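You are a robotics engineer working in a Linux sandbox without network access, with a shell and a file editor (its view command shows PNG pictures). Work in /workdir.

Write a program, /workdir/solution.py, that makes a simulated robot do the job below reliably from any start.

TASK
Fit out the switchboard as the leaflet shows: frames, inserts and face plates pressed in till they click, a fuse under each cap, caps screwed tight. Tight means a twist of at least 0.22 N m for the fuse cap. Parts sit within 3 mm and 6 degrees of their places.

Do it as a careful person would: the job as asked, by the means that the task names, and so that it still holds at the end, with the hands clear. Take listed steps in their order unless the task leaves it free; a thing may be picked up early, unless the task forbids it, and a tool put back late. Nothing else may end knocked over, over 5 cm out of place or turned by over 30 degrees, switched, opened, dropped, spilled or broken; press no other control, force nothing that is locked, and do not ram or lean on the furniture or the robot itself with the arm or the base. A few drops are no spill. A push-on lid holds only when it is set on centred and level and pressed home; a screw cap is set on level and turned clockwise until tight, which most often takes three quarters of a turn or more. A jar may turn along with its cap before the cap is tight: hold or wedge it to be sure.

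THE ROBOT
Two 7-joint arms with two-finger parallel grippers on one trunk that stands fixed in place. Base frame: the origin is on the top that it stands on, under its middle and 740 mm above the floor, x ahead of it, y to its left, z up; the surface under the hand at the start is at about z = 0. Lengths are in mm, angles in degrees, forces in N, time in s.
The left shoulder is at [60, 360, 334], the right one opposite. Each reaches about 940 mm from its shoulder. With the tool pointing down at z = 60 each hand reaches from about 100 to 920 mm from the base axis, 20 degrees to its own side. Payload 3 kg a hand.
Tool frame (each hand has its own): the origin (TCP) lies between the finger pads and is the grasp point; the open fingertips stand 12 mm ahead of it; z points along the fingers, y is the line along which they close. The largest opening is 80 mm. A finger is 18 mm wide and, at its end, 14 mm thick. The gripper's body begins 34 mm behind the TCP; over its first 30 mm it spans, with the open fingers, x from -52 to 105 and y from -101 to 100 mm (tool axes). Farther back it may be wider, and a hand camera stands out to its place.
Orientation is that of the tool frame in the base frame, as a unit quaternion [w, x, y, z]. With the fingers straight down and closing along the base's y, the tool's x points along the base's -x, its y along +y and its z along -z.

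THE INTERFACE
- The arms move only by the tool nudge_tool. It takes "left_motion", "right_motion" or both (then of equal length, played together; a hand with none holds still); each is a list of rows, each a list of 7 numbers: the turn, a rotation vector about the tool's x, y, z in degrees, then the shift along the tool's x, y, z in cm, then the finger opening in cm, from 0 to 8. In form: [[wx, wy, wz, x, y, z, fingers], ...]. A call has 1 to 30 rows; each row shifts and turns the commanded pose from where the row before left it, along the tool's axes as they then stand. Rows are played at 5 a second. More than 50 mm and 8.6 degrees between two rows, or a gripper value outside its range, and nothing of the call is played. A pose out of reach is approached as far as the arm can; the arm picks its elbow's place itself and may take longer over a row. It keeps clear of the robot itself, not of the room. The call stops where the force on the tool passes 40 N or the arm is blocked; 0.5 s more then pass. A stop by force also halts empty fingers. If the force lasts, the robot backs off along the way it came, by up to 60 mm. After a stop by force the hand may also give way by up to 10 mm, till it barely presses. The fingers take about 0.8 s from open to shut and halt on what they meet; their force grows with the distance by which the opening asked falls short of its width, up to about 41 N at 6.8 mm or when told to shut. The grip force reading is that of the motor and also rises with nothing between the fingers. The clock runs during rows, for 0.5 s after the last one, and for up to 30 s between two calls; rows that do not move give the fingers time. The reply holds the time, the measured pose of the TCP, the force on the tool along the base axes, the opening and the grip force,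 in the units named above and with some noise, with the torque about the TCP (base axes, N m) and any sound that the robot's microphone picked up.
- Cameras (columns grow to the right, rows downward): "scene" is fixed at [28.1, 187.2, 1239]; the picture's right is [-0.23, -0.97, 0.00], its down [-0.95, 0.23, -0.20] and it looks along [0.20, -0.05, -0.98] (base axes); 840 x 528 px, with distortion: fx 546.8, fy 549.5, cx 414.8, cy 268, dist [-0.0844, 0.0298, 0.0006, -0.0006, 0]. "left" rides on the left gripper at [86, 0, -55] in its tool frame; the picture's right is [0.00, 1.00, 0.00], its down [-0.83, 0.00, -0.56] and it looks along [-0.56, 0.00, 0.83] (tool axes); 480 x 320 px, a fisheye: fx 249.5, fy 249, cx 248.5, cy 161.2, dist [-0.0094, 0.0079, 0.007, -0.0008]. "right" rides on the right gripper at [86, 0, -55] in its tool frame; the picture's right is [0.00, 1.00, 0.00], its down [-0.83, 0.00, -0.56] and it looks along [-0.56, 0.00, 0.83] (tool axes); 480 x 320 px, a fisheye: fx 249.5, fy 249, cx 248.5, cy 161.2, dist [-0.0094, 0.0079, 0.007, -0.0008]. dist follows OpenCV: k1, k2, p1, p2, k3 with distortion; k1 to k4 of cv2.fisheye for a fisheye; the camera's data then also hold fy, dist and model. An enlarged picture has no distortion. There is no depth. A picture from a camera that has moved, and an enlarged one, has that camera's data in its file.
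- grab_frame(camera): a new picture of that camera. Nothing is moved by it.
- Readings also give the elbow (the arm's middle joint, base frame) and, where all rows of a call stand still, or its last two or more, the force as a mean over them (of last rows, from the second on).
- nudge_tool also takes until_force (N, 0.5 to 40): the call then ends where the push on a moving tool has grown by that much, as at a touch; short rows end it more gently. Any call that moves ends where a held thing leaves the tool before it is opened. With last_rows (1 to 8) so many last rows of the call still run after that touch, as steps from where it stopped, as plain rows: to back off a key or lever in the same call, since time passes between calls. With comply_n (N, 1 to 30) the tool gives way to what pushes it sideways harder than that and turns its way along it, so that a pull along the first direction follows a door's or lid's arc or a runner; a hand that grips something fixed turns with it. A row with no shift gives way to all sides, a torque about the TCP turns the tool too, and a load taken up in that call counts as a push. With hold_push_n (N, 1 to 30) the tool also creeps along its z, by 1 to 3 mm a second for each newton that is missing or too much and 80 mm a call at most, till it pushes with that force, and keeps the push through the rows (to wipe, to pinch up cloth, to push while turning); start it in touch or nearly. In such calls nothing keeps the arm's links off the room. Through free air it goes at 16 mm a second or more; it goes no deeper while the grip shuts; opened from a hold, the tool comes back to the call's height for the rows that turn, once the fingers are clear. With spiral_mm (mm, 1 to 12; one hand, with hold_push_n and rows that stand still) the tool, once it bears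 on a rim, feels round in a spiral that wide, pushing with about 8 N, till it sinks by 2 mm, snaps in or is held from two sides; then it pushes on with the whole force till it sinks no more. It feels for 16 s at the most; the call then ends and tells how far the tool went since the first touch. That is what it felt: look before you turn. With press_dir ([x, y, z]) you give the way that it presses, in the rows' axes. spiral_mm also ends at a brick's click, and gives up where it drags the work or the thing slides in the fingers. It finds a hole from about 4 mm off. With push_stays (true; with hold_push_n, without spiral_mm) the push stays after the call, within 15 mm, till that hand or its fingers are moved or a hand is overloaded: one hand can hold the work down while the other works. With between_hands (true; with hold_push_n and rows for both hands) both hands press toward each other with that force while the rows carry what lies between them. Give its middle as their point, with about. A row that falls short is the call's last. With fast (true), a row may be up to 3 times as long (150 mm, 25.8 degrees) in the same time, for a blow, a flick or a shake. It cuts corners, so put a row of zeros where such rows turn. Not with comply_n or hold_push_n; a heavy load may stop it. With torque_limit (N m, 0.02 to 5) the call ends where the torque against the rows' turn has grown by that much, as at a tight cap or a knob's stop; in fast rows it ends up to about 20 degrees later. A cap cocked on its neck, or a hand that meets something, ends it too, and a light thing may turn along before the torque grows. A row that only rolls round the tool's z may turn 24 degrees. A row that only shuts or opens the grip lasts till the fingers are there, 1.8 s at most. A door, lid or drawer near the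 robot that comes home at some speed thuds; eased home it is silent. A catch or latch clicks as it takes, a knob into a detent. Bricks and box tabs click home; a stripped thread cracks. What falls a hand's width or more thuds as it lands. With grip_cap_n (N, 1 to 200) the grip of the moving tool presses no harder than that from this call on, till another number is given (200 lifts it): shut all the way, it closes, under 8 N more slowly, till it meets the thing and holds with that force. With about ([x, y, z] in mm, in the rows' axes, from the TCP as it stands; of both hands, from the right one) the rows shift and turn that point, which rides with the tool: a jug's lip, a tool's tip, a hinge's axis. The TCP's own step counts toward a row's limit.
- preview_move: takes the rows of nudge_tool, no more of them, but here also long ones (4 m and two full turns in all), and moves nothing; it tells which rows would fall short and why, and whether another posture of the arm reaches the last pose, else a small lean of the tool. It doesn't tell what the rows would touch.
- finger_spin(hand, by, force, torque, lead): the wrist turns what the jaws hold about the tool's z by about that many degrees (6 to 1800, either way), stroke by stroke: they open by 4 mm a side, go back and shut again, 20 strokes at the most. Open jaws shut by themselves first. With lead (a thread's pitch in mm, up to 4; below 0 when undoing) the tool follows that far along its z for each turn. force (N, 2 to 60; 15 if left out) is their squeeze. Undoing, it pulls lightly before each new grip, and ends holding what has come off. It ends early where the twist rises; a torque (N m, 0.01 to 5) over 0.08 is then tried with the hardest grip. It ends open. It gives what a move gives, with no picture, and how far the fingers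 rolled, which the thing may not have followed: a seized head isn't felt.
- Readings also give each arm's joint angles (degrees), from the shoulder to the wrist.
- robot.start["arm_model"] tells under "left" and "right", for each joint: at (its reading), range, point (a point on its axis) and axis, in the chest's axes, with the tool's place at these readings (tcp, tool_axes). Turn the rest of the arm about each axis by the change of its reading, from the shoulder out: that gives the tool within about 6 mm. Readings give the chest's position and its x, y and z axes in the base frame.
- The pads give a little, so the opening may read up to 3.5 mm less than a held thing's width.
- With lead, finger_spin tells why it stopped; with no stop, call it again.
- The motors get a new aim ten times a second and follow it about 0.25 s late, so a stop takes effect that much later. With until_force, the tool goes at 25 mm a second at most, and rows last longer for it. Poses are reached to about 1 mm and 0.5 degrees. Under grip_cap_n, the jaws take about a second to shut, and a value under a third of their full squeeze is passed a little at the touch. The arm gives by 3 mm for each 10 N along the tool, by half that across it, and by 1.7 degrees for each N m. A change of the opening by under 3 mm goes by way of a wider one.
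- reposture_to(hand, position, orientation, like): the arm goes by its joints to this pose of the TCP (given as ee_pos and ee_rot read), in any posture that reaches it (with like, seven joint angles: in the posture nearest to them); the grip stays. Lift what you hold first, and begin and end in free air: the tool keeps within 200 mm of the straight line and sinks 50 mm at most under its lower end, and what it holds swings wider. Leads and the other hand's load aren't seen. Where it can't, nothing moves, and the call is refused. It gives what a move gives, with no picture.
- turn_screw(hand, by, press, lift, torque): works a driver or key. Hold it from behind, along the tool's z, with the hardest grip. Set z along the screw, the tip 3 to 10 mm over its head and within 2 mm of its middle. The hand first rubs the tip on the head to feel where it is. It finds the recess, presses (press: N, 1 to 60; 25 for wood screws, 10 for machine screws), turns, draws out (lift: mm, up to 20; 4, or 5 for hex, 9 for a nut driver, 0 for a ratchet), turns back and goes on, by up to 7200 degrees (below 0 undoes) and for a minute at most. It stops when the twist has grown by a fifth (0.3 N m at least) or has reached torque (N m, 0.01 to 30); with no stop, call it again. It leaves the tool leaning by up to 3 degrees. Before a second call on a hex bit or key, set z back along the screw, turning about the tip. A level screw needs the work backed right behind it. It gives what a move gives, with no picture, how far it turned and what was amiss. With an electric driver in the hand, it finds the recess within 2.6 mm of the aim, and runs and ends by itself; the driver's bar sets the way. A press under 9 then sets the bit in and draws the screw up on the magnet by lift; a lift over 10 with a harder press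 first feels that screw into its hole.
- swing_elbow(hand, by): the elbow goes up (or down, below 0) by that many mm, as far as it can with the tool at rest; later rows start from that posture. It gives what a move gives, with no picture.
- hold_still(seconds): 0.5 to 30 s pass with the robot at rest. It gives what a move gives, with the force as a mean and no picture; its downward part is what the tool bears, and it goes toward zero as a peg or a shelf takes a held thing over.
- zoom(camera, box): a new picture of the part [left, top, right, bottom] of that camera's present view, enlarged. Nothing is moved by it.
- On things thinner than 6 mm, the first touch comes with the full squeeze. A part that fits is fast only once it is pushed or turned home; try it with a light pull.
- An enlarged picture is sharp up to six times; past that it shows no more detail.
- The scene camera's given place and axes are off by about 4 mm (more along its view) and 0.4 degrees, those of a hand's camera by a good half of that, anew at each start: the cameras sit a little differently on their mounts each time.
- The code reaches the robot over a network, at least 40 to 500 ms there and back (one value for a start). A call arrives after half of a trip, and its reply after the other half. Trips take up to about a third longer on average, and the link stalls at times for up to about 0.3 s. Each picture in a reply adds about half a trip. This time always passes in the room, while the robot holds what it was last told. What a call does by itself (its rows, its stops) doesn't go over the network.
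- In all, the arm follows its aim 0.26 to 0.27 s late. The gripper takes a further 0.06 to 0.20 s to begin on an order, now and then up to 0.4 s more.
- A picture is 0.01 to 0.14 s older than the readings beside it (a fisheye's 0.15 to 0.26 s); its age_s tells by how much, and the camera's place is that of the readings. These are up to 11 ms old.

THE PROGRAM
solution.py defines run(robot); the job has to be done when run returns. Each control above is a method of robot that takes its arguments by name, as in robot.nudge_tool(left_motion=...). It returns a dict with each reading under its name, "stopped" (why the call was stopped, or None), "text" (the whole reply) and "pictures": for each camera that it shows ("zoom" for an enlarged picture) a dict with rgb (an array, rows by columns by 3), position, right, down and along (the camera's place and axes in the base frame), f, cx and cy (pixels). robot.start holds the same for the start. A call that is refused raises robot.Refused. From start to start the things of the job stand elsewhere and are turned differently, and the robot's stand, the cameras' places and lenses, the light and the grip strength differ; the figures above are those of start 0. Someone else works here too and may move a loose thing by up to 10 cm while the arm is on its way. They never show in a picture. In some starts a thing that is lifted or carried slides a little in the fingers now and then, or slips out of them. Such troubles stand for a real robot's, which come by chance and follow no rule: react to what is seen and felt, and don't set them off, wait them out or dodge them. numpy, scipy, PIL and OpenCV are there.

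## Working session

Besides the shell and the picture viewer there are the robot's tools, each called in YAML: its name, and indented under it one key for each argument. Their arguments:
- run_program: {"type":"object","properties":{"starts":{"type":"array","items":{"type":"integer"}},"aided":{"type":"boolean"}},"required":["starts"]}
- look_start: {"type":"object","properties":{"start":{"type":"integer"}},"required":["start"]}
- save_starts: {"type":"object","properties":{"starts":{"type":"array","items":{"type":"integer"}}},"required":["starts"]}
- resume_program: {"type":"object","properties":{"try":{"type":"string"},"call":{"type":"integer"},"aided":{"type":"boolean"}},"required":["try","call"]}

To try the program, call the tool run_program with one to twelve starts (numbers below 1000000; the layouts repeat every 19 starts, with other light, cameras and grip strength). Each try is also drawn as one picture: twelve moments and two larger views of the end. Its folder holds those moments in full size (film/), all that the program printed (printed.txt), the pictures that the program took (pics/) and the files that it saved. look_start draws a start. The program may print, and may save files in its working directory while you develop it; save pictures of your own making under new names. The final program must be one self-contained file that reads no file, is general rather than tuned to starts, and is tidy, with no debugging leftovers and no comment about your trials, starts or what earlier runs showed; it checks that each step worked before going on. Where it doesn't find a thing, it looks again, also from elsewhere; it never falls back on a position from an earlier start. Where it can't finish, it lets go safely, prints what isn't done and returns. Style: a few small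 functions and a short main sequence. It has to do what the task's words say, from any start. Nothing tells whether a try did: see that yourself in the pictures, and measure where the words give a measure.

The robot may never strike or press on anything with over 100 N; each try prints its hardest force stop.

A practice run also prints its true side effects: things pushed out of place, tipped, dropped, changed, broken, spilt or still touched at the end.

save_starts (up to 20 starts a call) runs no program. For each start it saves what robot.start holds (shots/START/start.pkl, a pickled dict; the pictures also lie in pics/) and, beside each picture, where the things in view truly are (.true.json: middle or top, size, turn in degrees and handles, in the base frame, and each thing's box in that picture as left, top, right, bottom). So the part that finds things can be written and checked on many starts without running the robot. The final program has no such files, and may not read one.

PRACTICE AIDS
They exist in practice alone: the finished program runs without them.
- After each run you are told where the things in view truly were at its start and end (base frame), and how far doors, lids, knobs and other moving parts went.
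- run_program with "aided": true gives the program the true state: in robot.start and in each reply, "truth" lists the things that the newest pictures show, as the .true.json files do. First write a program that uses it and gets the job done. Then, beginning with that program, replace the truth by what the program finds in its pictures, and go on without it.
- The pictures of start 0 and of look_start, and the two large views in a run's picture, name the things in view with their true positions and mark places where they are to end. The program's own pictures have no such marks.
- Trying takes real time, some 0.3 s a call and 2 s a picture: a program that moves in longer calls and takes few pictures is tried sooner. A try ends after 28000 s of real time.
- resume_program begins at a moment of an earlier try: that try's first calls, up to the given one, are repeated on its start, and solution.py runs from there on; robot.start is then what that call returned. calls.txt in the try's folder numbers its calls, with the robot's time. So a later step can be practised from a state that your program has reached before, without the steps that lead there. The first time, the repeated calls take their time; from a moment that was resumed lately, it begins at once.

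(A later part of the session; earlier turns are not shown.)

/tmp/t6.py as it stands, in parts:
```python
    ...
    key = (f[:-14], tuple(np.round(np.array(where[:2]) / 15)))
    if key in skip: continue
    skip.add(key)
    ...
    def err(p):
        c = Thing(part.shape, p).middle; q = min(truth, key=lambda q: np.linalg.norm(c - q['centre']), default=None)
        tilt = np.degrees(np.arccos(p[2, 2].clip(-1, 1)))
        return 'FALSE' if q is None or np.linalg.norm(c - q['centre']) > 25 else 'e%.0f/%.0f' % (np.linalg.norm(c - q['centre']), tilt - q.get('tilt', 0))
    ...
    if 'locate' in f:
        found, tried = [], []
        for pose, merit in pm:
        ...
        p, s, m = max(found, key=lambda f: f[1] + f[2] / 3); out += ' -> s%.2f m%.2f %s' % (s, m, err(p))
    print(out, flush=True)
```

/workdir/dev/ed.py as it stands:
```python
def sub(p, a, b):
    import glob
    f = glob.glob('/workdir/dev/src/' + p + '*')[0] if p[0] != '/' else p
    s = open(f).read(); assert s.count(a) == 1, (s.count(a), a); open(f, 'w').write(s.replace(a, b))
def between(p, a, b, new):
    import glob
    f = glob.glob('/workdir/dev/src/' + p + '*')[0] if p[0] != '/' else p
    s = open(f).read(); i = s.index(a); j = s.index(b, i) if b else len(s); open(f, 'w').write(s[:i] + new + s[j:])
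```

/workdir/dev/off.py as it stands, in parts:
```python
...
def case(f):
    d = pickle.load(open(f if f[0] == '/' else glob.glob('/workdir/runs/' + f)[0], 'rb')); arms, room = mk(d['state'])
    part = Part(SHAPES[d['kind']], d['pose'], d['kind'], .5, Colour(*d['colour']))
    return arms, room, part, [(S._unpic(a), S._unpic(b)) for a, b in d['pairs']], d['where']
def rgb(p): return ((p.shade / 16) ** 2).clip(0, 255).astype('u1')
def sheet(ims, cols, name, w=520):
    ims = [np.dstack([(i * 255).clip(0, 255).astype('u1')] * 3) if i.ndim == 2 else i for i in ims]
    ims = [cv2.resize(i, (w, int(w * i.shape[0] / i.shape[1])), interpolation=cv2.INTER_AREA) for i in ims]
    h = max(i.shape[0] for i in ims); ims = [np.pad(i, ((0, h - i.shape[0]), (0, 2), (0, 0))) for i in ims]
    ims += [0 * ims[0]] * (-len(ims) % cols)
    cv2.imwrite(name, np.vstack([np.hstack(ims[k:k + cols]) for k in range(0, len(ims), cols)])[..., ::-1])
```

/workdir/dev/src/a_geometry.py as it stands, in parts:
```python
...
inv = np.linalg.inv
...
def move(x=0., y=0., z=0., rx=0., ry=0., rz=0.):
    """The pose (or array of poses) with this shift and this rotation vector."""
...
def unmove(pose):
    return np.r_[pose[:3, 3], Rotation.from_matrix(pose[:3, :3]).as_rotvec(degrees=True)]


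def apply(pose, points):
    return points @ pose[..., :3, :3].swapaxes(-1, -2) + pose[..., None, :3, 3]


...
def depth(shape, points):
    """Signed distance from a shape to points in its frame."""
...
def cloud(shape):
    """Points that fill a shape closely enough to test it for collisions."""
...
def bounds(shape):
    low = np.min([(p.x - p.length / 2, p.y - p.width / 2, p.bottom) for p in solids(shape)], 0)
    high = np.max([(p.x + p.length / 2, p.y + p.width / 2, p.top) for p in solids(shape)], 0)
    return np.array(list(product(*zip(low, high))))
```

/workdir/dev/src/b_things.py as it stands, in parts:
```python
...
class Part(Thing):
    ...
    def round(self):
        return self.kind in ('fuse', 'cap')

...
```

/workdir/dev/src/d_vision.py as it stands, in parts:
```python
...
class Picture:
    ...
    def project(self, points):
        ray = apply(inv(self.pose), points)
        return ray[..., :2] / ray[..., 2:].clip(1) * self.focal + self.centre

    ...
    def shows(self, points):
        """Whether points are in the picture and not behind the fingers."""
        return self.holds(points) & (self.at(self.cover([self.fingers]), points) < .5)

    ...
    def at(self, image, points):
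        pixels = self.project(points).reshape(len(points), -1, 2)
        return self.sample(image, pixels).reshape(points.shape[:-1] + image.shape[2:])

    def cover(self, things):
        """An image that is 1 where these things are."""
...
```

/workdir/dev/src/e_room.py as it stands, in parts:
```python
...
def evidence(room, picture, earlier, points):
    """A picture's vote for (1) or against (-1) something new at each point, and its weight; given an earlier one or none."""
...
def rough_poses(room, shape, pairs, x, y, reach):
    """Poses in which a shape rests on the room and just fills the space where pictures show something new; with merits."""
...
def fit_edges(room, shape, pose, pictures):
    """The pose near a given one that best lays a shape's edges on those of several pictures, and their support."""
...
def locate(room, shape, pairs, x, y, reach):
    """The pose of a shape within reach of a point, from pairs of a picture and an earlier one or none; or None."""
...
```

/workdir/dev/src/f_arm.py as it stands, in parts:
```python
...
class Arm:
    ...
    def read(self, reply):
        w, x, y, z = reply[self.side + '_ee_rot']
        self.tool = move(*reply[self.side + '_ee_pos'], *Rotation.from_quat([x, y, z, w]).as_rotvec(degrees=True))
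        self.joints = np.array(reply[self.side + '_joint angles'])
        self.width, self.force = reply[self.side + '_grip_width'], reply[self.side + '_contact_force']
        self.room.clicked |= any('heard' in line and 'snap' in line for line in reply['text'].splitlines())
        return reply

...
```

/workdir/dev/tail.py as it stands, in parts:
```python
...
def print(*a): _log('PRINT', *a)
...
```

```bash
cd /workdir; sort /tmp/o0 /tmp/o1 | paste -d'|' - - ; dev/py /tmp/t6.py '039_start4[359]/rough[5-9]*' 0 > /tmp/o2 & dev/py /tmp/t6.py '039_start4[359]/rough[5-9]*' 1 > /tmp/o3; wait; sort /tmp/o2 /tmp/o3 | paste -d'|' - - - -
```

```text
41/l097 fram m0.28 e3/3 -> s0.71 m0.28 e2/1|41/l157 inse m0.30 e3/-119 -> s0.73 m0.28 e2/-1
41/l176 inse m0.37 e3/-4 -> s0.74 m0.37 e2/-4|42/l104 fram m0.35 e4/166 -> s0.70 m0.33 e1/-0
42/l171 inse m0.44 e8/42 -> s0.85 m0.41 e1/1|42/l251 inse m0.43 e5/74 -> s0.75 m0.39 e1/2
42/l268 inse m0.40 e6/79 -> s0.75 m0.38 e1/0|43/l095 fram m0.27 e3/154 -> s0.73 m0.25 e2/-2
43/l164 inse m0.47 e6/23 -> s0.83 m0.46 e2/1|43/l188 inse m0.44 e5/46 -> s0.83 m0.42 e1/2
43/l251 inse m0.36 e6/95 -> s0.85 m0.35 e2/0|43/l337 inse m0.33 e7/-1 -> s0.69 m0.33 e1/-1
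43/l373 inse m0.42 e4/92 -> s0.58 m0.41 e3/-73|43/l410 inse m0.47 e5/11 -> s0.82 m0.47 e1/0
43/l472 plat m0.39 e3/160 -> s0.90 m0.38 e2/-0|43/l535 fuse m0.34 e1/-2 -> s0.70 m0.32 e2/-0
43/l560 fuse m0.32 e5/0 -> s0.68 m0.32 e1/-1|43/l585 fuse m0.38 e3/0 -> s0.69 m0.38 e1/-1
43/l626 fuse m0.14 FALSE -> s0.30 m0.14 FALSE|43/l637 fuse m0.12 FALSE -> s0.33 m0.10 FALSE
43/l655 fuse m0.08 FALSE -> s0.26 m0.08 FALSE|43/l665 fuse m0.09 FALSE -> s0.28 m0.08 FALSE
43/l685 fuse m0.12 FALSE -> s0.26 m0.11 FALSE|43/l696 fuse  -
43/l717 fuse m0.28 FALSE -> s0.29 m0.26 FALSE|43/l723 fuse m0.30 FALSE -> s0.34 m0.23 FALSE
43/l747 fuse m0.25 FALSE -> s0.29 m0.23 FALSE|43/l753 fuse m0.25 FALSE -> s0.33 m0.19 FALSE
43/l763 fuse m0.27 FALSE -> s0.46 m0.22 FALSE|43/l769 fuse m0.33 FALSE -> s0.34 m0.27 FALSE
43/l798 fuse m0.30 FALSE -> s0.37 m0.25 FALSE|43/l809 fuse m0.13 FALSE -> s0.54 m0.06 FALSE
43/l832 fuse  -|43/l839 fuse  -
43/l853 fuse m0.32 FALSE -> s0.40 m0.32 FALSE|43/l861 fuse m0.29 FALSE -> s0.42 m0.29 FALSE
43/l884 fuse  -|43/l892 fuse  -
43/l906 fuse m0.33 FALSE -> s0.45 m0.33 FALSE|43/l921 fuse m0.07 FALSE -> s0.00 m0.07 FALSE
43/l936 fuse  -|43/l946 fuse m0.20 FALSE -> s0.47 m0.14 FALSE
43/l956 fuse m0.41 FALSE -> s0.49 m0.41 FALSE|43/l971 fuse m0.06 FALSE -> s0.45 m0.06 FALSE
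45/l095 fram m0.26 e4/71 -> s0.65 m0.23 e1/-1|45/l121 fram m0.35 e3/0 -> s0.54 m0.35 e5/-1
45/l158 fram m0.29 e3/-2 -> s0.70 m0.28 e1/1|45/l223 inse m0.41 e7/143 -> s0.85 m0.40 e1/0
45/l303 inse m0.43 e6/138 -> s0.84 m0.41 e1/2|45/l365 inse m0.32 e5/119 -> s0.82 m0.30 e1/-1
45/l484 plat m0.36 e2/147 -> s0.90 m0.35 e0/-0|45/l556 fuse m0.26 FALSE -> s0.65 m0.23 FALSE
45/l563 fuse m0.22 FALSE -> s0.00 m0.22 FALSE|45/l658 fuse m0.12 FALSE -> s0.00 m0.12 FALSE
45/l669 fuse m0.08 FALSE -> s0.00 m0.08 FALSE|45/l684 fuse m0.08 FALSE -> s0.00 m0.08 FALSE
45/l694 fuse m0.07 FALSE -> s0.00 m0.07 FALSE|45/l724 fuse  -
45/l734 fuse  -|45/l747 fuse m0.12 FALSE -> s0.00 m0.12 FALSE
45/l777 fuse m0.11 FALSE -> s0.00 m0.11 FALSE|47/l099 fram m0.27 e4/5 -> s0.66 m0.27 e2/0
47/l176 inse m0.46 e3/92 -> s0.54 m0.43 e3/77|47/l204 inse m0.44 e5/21 -> s0.81 m0.43 e1/1
47/l267 inse m0.47 e5/10 -> s0.75 m0.47 e2/1|47/l288 inse m0.50 e7/88 -> s0.56 m0.49 e2/-74
49/l088 fram m0.32 e4/178 -> s0.71 m0.30 e2/0|49/l105 fram m0.30 e4/177 -> s0.73 m0.30 e1/1
49/l186 inse m0.46 e2/-9 -> s0.71 m0.46 e1/-2|49/l222 inse m0.46 e4/24 -> s0.74 m0.45 e2/3
49/l257 inse m0.50 e6/82 -> s0.52 m0.45 e3/-17|49/l293 inse m0.46 e6/166 -> s0.84 m0.45 e1/2
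49/l359 inse m0.39 e9/137 -> s0.55 m0.35 e6/117|49/l448 inse m0.46 e9/160 -> s0.84 m0.46 e1/1
49/l531 plat m0.46 e3/0 -> s0.88 m0.46 e1/0|49/l655 fuse m0.24 e4/10 -> s0.52 m0.23 e0/0
49/l686 fuse m0.35 e2/3 -> s0.69 m0.33 e1/-1|49/l774 fuse m0.39 e3/4 -> s0.70 m0.39 e1/-0
49/l806 fuse m0.40 e3/8 -> s0.70 m0.40 e1/-1|49/l847 fuse m0.35 e3/-1 -> s0.68 m0.35 e1/-2
49/l886 fuse m0.37 e2/-4 -> s0.67 m0.36 e2/0|
43/r528 fuse m0.24 e2/2|43/r553 fuse m0.26 e1/-1|43/r616 fuse  -|43/r646 fuse m0.16 FALSE
43/r675 fuse  -|43/r707 fuse m0.06 FALSE|43/r712 fuse m0.22 FALSE|43/r730 fuse  -
43/r737 fuse  -|43/r742 fuse m0.23 FALSE|43/r758 fuse m0.29 FALSE|43/r789 fuse m0.25 FALSE
43/r825 fuse m0.08 FALSE|43/r846 fuse m0.22 FALSE|43/r868 fuse m0.07 FALSE|43/r876 fuse m0.16 e24/88
43/r899 fuse m0.13 FALSE|43/r914 fuse m0.09 FALSE|43/r929 fuse m0.08 FALSE|43/r952 fuse m0.12 FALSE
43/r964 fuse m0.11 FALSE|45/r549 fuse m0.16 FALSE|45/r570 fuse  -|45/r577 fuse m0.09 FALSE
45/r585 fuse  -|45/r593 fuse  -|45/r604 fuse  -|45/r612 fuse  -
45/r623 fuse  -|45/r636 fuse  -|45/r646 fuse  -|45/r653 fuse  -
45/r664 fuse m0.08 FALSE|45/r677 fuse m0.05 FALSE|45/r704 fuse  -|45/r717 fuse m0.12 FALSE
45/r742 fuse  -|45/r755 fuse m0.14 FALSE|45/r770 fuse  -|49/r523 plat m0.46 e3/177
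49/r677 fuse m0.30 e2/3|49/r709 fuse m0.31 e3/3|49/r797 fuse m0.34 e4/-3|49/r836 fuse m0.30 e3/-6
49/r875 fuse m0.28 e3/-4|||
```

```bash
cd /workdir; cat > /tmp/t7.py <<'EOF'
from off import *
ims = []
def crop(p, c, r=40):
    u = p.project(np.array([c]))[0].astype(int); im = np.pad(rgb(p), ((200, 200), (200, 200), (0, 0))); u = (u + 200).clip(r, 840 - r)
    return im[u[1] - r:u[1] + r, u[0] - r:u[0] + r]
arms, room, part, pairs, where = case('039_start43/rough616*')
ims += [crop(p, [564, -325, 18], 90) for p, _ in pairs]
for p, _ in pairs: print(evidence(room, p, None, np.array([[564, -325, z] for z in (3, 10, 18, 26, 33.)])).round(1).tolist())
arms, room, part, pairs, where = case('039_start45/rough549*')
ims += [crop(p, [378, -236, 52]) for p, _ in pairs]
ims += [crop(e, [378, -236, 52]) for _, e in pairs]
for p, e in pairs: print(evidence(room, p, e, np.array([[378, -236, z] for z in (47, 50, 54, 58.)])).round(1).tolist())
arms, room, part, pairs, where = case('039_start45/locate556*')
ims += [rgb(p) for p, _ in pairs]
sheet(ims, 6, '/tmp/a.png', 250)
EOF
dev/py /tmp/t7.py
```

```text
[[-1.0, 1.0, -1.0, -1.0, 1.0], [1.0, 1.0, 1.0, 1.0, 1.0]]
[[-0.800000011920929, 1.0, -0.8999999761581421, -0.4000000059604645, 1.0], [1.0, 1.0, 1.0, 1.0, 1.0]]
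[[0.6000000238418579, 0.800000011920929, 0.8999999761581421, -1.0, 1.0], [1.0, 1.0, 1.0, 1.0, 1.0]]
[[-0.8999999761581421, -1.0, 0.30000001192092896, 1.0], [1.0, 1.0, 1.0, 1.0]]
[[0.6000000238418579, -0.10000000149011612, 0.0, 1.0], [1.0, 1.0, 1.0, 1.0]]
[[1.0, 1.0, 1.0, 1.0], [1.0, 1.0, 1.0, 1.0]]
```

View /tmp/a.png

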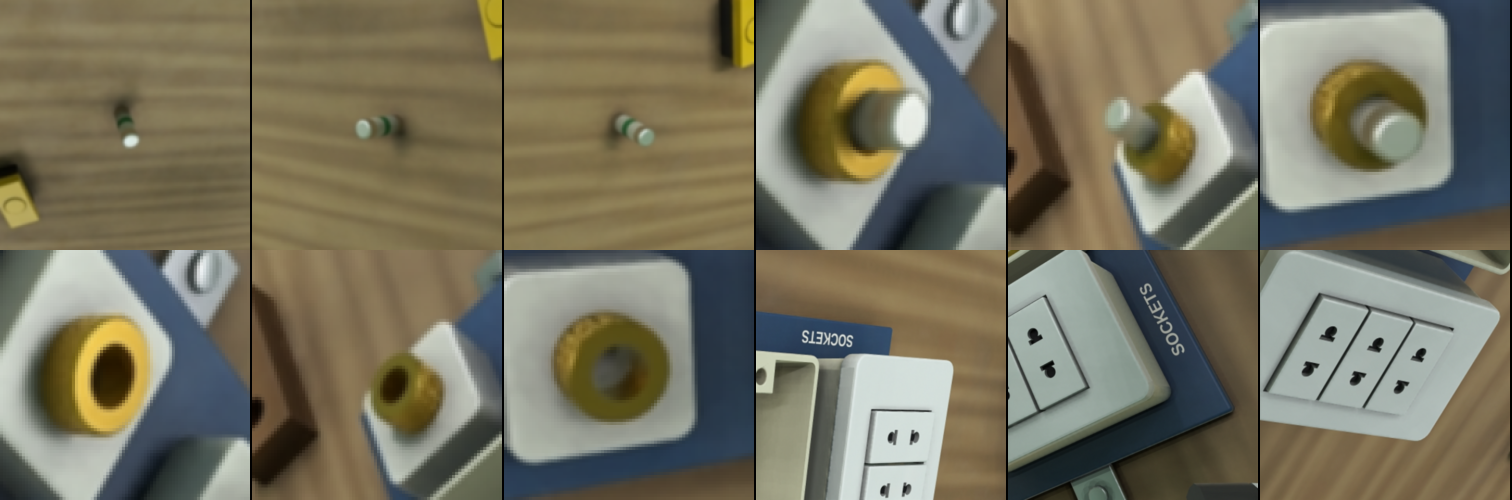

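```bash
cd /workdir; cat > /tmp/t7.py <<'EOF'
from off import *
ims = []
arms, room, part, pairs, where = case('039_start45/rough549*')
for p, e in pairs:
    ims += [rgb(e), rgb(p)]
    d = np.linalg.norm(p.shade - e.shade, axis=-1); ims.append(d / 30)
    print(np.median(p.shade - e.shade, (0, 1)), unmove(inv(p.pose) @ e.pose), p.focal, e.focal)
sheet(ims, 3, '/tmp/a.png', 330)
EOF
dev/py /tmp/t7.py
```

```text
[-4.89 -4.72 -4.33] [ 0.73 -0.57  0.13 -0.06 -0.45  0.1 ] 401.7 399.9
[10.54 10.06  9.12] [-0.45  0.2   0.93  0.2   0.3  -0.06] 364.8 363.8
[9.29 8.87 8.13] [ 0.8   0.93 -0.38  0.27 -0.07  0.31] 386.0 387.0
```

View /tmp/a.png

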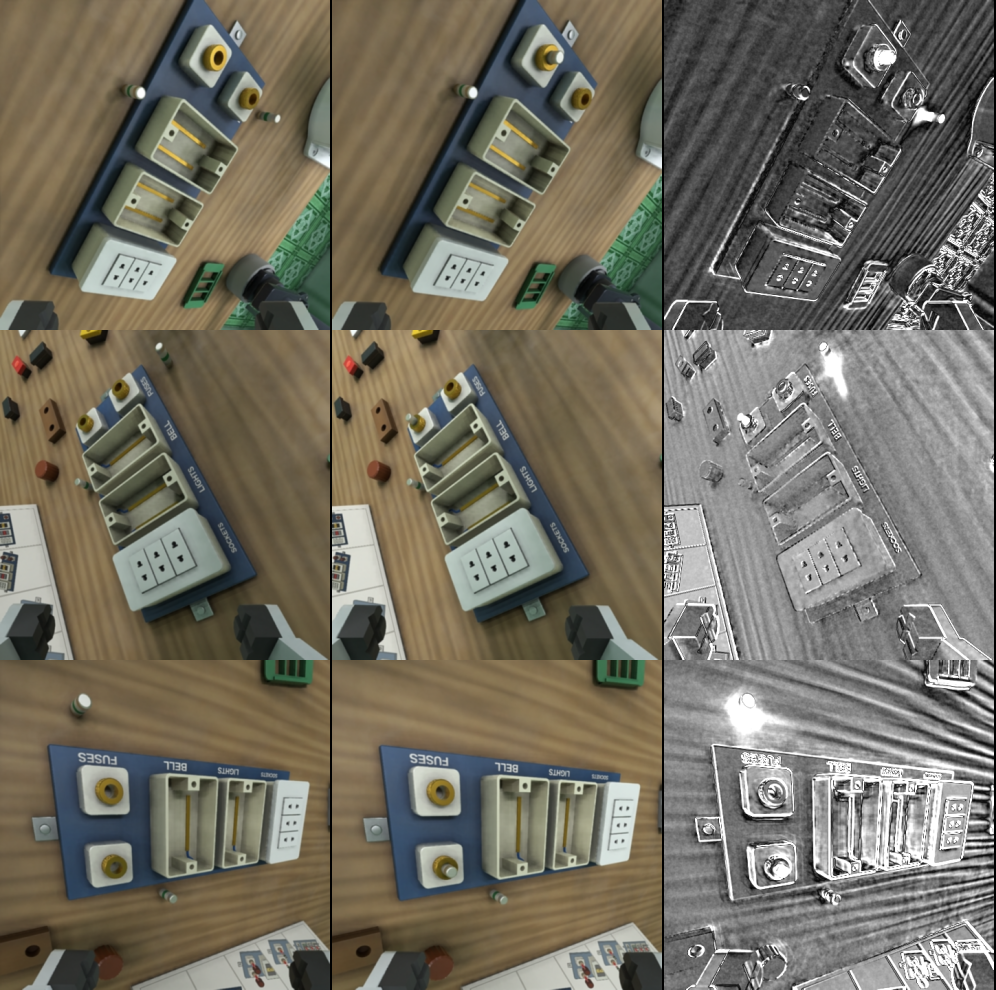

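```bash
cd /workdir; PYTHONPATH=dev python - <<'EOF'
from ed import *
between('e', 'def evidence(', 'def rough_poses(', '''def evidence(room, picture, earlier, points):
    """A picture's vote for (1) or against (-1) something new at each point, and its weight; given an earlier one or none."""
    bareness = lambda picture: picture.at(np.maximum(picture.table, picture.blue), points)
    new, weight, bare = 1, 1 - picture.at(picture.cover(room), points), bareness(picture)
    if earlier and (shown := earlier.shows(points) & picture.shows(points)).any():
        low, high = (earlier.at(f(earlier.shade, np.ones((3, 3))), points) for f in (cv2.erode, cv2.dilate))
        now = picture.at(picture.shade, points)
        now *= np.median((low + high)[shown] / (2 * now[shown] + 1e-3), 0)
        change = (np.linalg.norm(now - now.clip(low, high), axis=-1) / 12 - .6).clip(-.4, 1)
        new, weight, bare = np.where(shown, [change, np.ones_like(weight), bare * bareness(earlier)], np.broadcast_arrays(new, weight, bare))
    return np.array([new * weight * (1 - bare) - bare, np.maximum(weight, bare)]) * picture.shows(points)


''')
between('e', 'def locate(', None, '''def locate(room, shape, pairs, x, y, reach):
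    """The pose of a shape within reach of a point, from pairs of a picture and an earlier one or none; or None."""
    poses, middle = [], move(*bounds(shape).mean(0))
    for pose, _ in rough_poses(room, shape, pairs, x, y, reach):
        alike = lambda other: abs(depth(shape, apply(inv(other) @ pose, cloud(shape)))).max() < 3 and other[:3, 2] @ pose[:3, 2] > 0
        if len(poses) < 12 and not any(map(alike, poses)):
            poses.append(pose)
    for _ in range(2 if poses else 0):
        pose, support = max((fit_edges(room, shape, pose, [picture for picture, _ in pairs]) for pose in poses), key=lambda f: f[1])
        poses = pose @ middle @ move(rx=[0, 0, 90, 180, 270, 0, 0, 0], ry=[0, 0, 0, 0, 0, 90, 180, 270]) @ inv(middle)
    return pose if len(poses) and support > .56 else None

''')
EOF
dev/build; python - <<'EOF'
s = open('/tmp/t6.py').read()
a = s.index("        found, tried"); b = s.index("    print(out, flush")
s = s[:a] + """        sup = []
        fe = S.__dict__.setdefault('_fe', S.fit_edges); S.fit_edges = lambda *a: (sup.append(fe(*a)), sup[-1])[1]
        p = S.locate(room, part.shape, pairs, *where)
        p, s = max(sup[-8:], key=lambda f: f[1], default=(pm[0][0], 0)); out += ' -> s%.2f %s' % (s, err(p))
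""" + s[b:]
s = s.replace("    if key in skip", "    if '43/locate6' in f or '43/locate9' in f or '45/locate7' in f: continue\n    if key in skip")
open('/tmp/t6.py', 'w').write(s)
EOF
dev/py /tmp/t6.py '039*/locate*' 0 > /tmp/o0 & dev/py /tmp/t6.py '039*/locate*' 1 > /tmp/o1; wait;  sort /tmp/o0 /tmp/o1 | paste -d'|' - - - ; dev/py /tmp/t6.py '039_start45/rough549*' 0
```

```text
1688 solution.py
41/l097 fram m0.28 e3/3 -> s0.72 e2/1|41/l157 inse m0.30 e4/-119 -> s0.73 e1/-2|41/l176 inse m0.35 e4/-122 -> s0.74 e2/-1
42/l104 fram m0.39 e4/-9 -> s0.71 e1/0|42/l171 inse m0.40 e8/61 -> s0.85 e1/1|42/l251 inse m0.38 e2/-10 -> s0.75 e0/3
42/l268 inse m0.44 e11/10 -> s0.76 e1/0|43/l095 fram m0.29 e1/-8 -> s0.73 e2/-1|43/l164 inse m0.47 e4/13 -> s0.83 e2/1
43/l188 inse m0.44 e6/14 -> s0.84 e1/1|43/l251 inse m0.38 e9/124 -> s0.85 e2/0|43/l337 inse m0.38 e5/-8 -> s0.69 e1/-1
43/l373 inse m0.42 e4/93 -> s0.79 e1/1|43/l410 inse m0.44 e5/115 -> s0.81 e0/2|43/l472 plat m0.37 e3/158 -> s0.91 e2/-0
43/l535 fuse m0.39 e1/1 -> s0.70 e1/0|43/l560 fuse m0.38 e5/1 -> s0.68 e1/0|43/l585 fuse m0.40 e1/1 -> s0.70 e1/0
43/l717 fuse m0.29 FALSE -> s0.30 FALSE|43/l723 fuse m0.31 FALSE -> s0.31 FALSE|43/l747 fuse m0.26 FALSE -> s0.26 FALSE
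43/l753 fuse m0.25 FALSE -> s0.30 FALSE|43/l763 fuse m0.30 FALSE -> s0.51 FALSE|43/l769 fuse m0.22 FALSE -> s0.27 FALSE
43/l798 fuse m0.28 FALSE -> s0.41 FALSE|43/l809 fuse m0.18 FALSE -> s0.59 FALSE|43/l832 fuse  -
43/l839 fuse m0.06 FALSE -> s0.46 FALSE|43/l853 fuse m0.36 FALSE -> s0.46 FALSE|43/l861 fuse m0.34 FALSE -> s0.65 FALSE
43/l884 fuse  -|43/l892 fuse  -|45/l095 fram m0.41 FALSE -> s0.56 e4/-1
45/l121 fram m0.34 FALSE -> s0.71 e1/-0|45/l158 fram m0.38 e5/151 -> s0.69 e1/1|45/l223 inse m0.43 e4/6 -> s0.85 e1/1
45/l303 inse m0.44 e9/144 -> s0.84 e1/1|45/l365 inse m0.34 e4/-18 -> s0.61 e7/-35|45/l484 plat m0.34 e4/-1 -> s0.90 e0/-0
45/l556 fuse  -|45/l563 fuse m0.09 FALSE -> s0.45 FALSE|45/l658 fuse m0.13 FALSE -> s0.40 FALSE
45/l669 fuse m0.09 FALSE -> s0.35 FALSE|45/l684 fuse m0.13 FALSE -> s0.42 FALSE|45/l694 fuse m0.07 FALSE -> s0.56 FALSE
47/l099 fram m0.24 e1/177 -> s0.67 e2/1|47/l176 inse m0.43 e6/81 -> s0.72 e1/-4|47/l204 inse m0.45 e4/22 -> s0.80 e1/1
47/l267 inse m0.48 e7/78 -> s0.75 e2/2|47/l288 inse m0.49 e7/83 -> s0.69 e1/2|49/l088 fram m0.33 e4/178 -> s0.71 e2/1
49/l105 fram m0.28 e3/4 -> s0.73 e1/1|49/l186 inse m0.43 e4/-27 -> s0.71 e1/-3|49/l222 inse m0.46 e6/76 -> s0.73 e2/2
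49/l257 inse m0.49 e4/20 -> s0.77 e1/2|49/l293 inse m0.47 e6/163 -> s0.84 e1/1|49/l359 inse m0.34 e7/127 -> s0.73 e2/-0
49/l448 inse m0.45 e6/18 -> s0.83 e1/1|49/l531 plat m0.49 e4/176 -> s0.88 e1/0|49/l655 fuse m0.25 e3/7 -> s0.53 e1/1
49/l686 fuse m0.33 e3/2 -> s0.69 e1/-2|49/l774 fuse m0.38 e4/1 -> s0.71 e1/-1|49/l806 fuse m0.38 e2/2 -> s0.70 e1/-1
49/l847 fuse m0.35 e3/1 -> s0.68 e1/-1|49/l886 fuse m0.37 e3/-2 -> s0.68 e2/-0|
45/r549 fuse m0.25 e2/2
```

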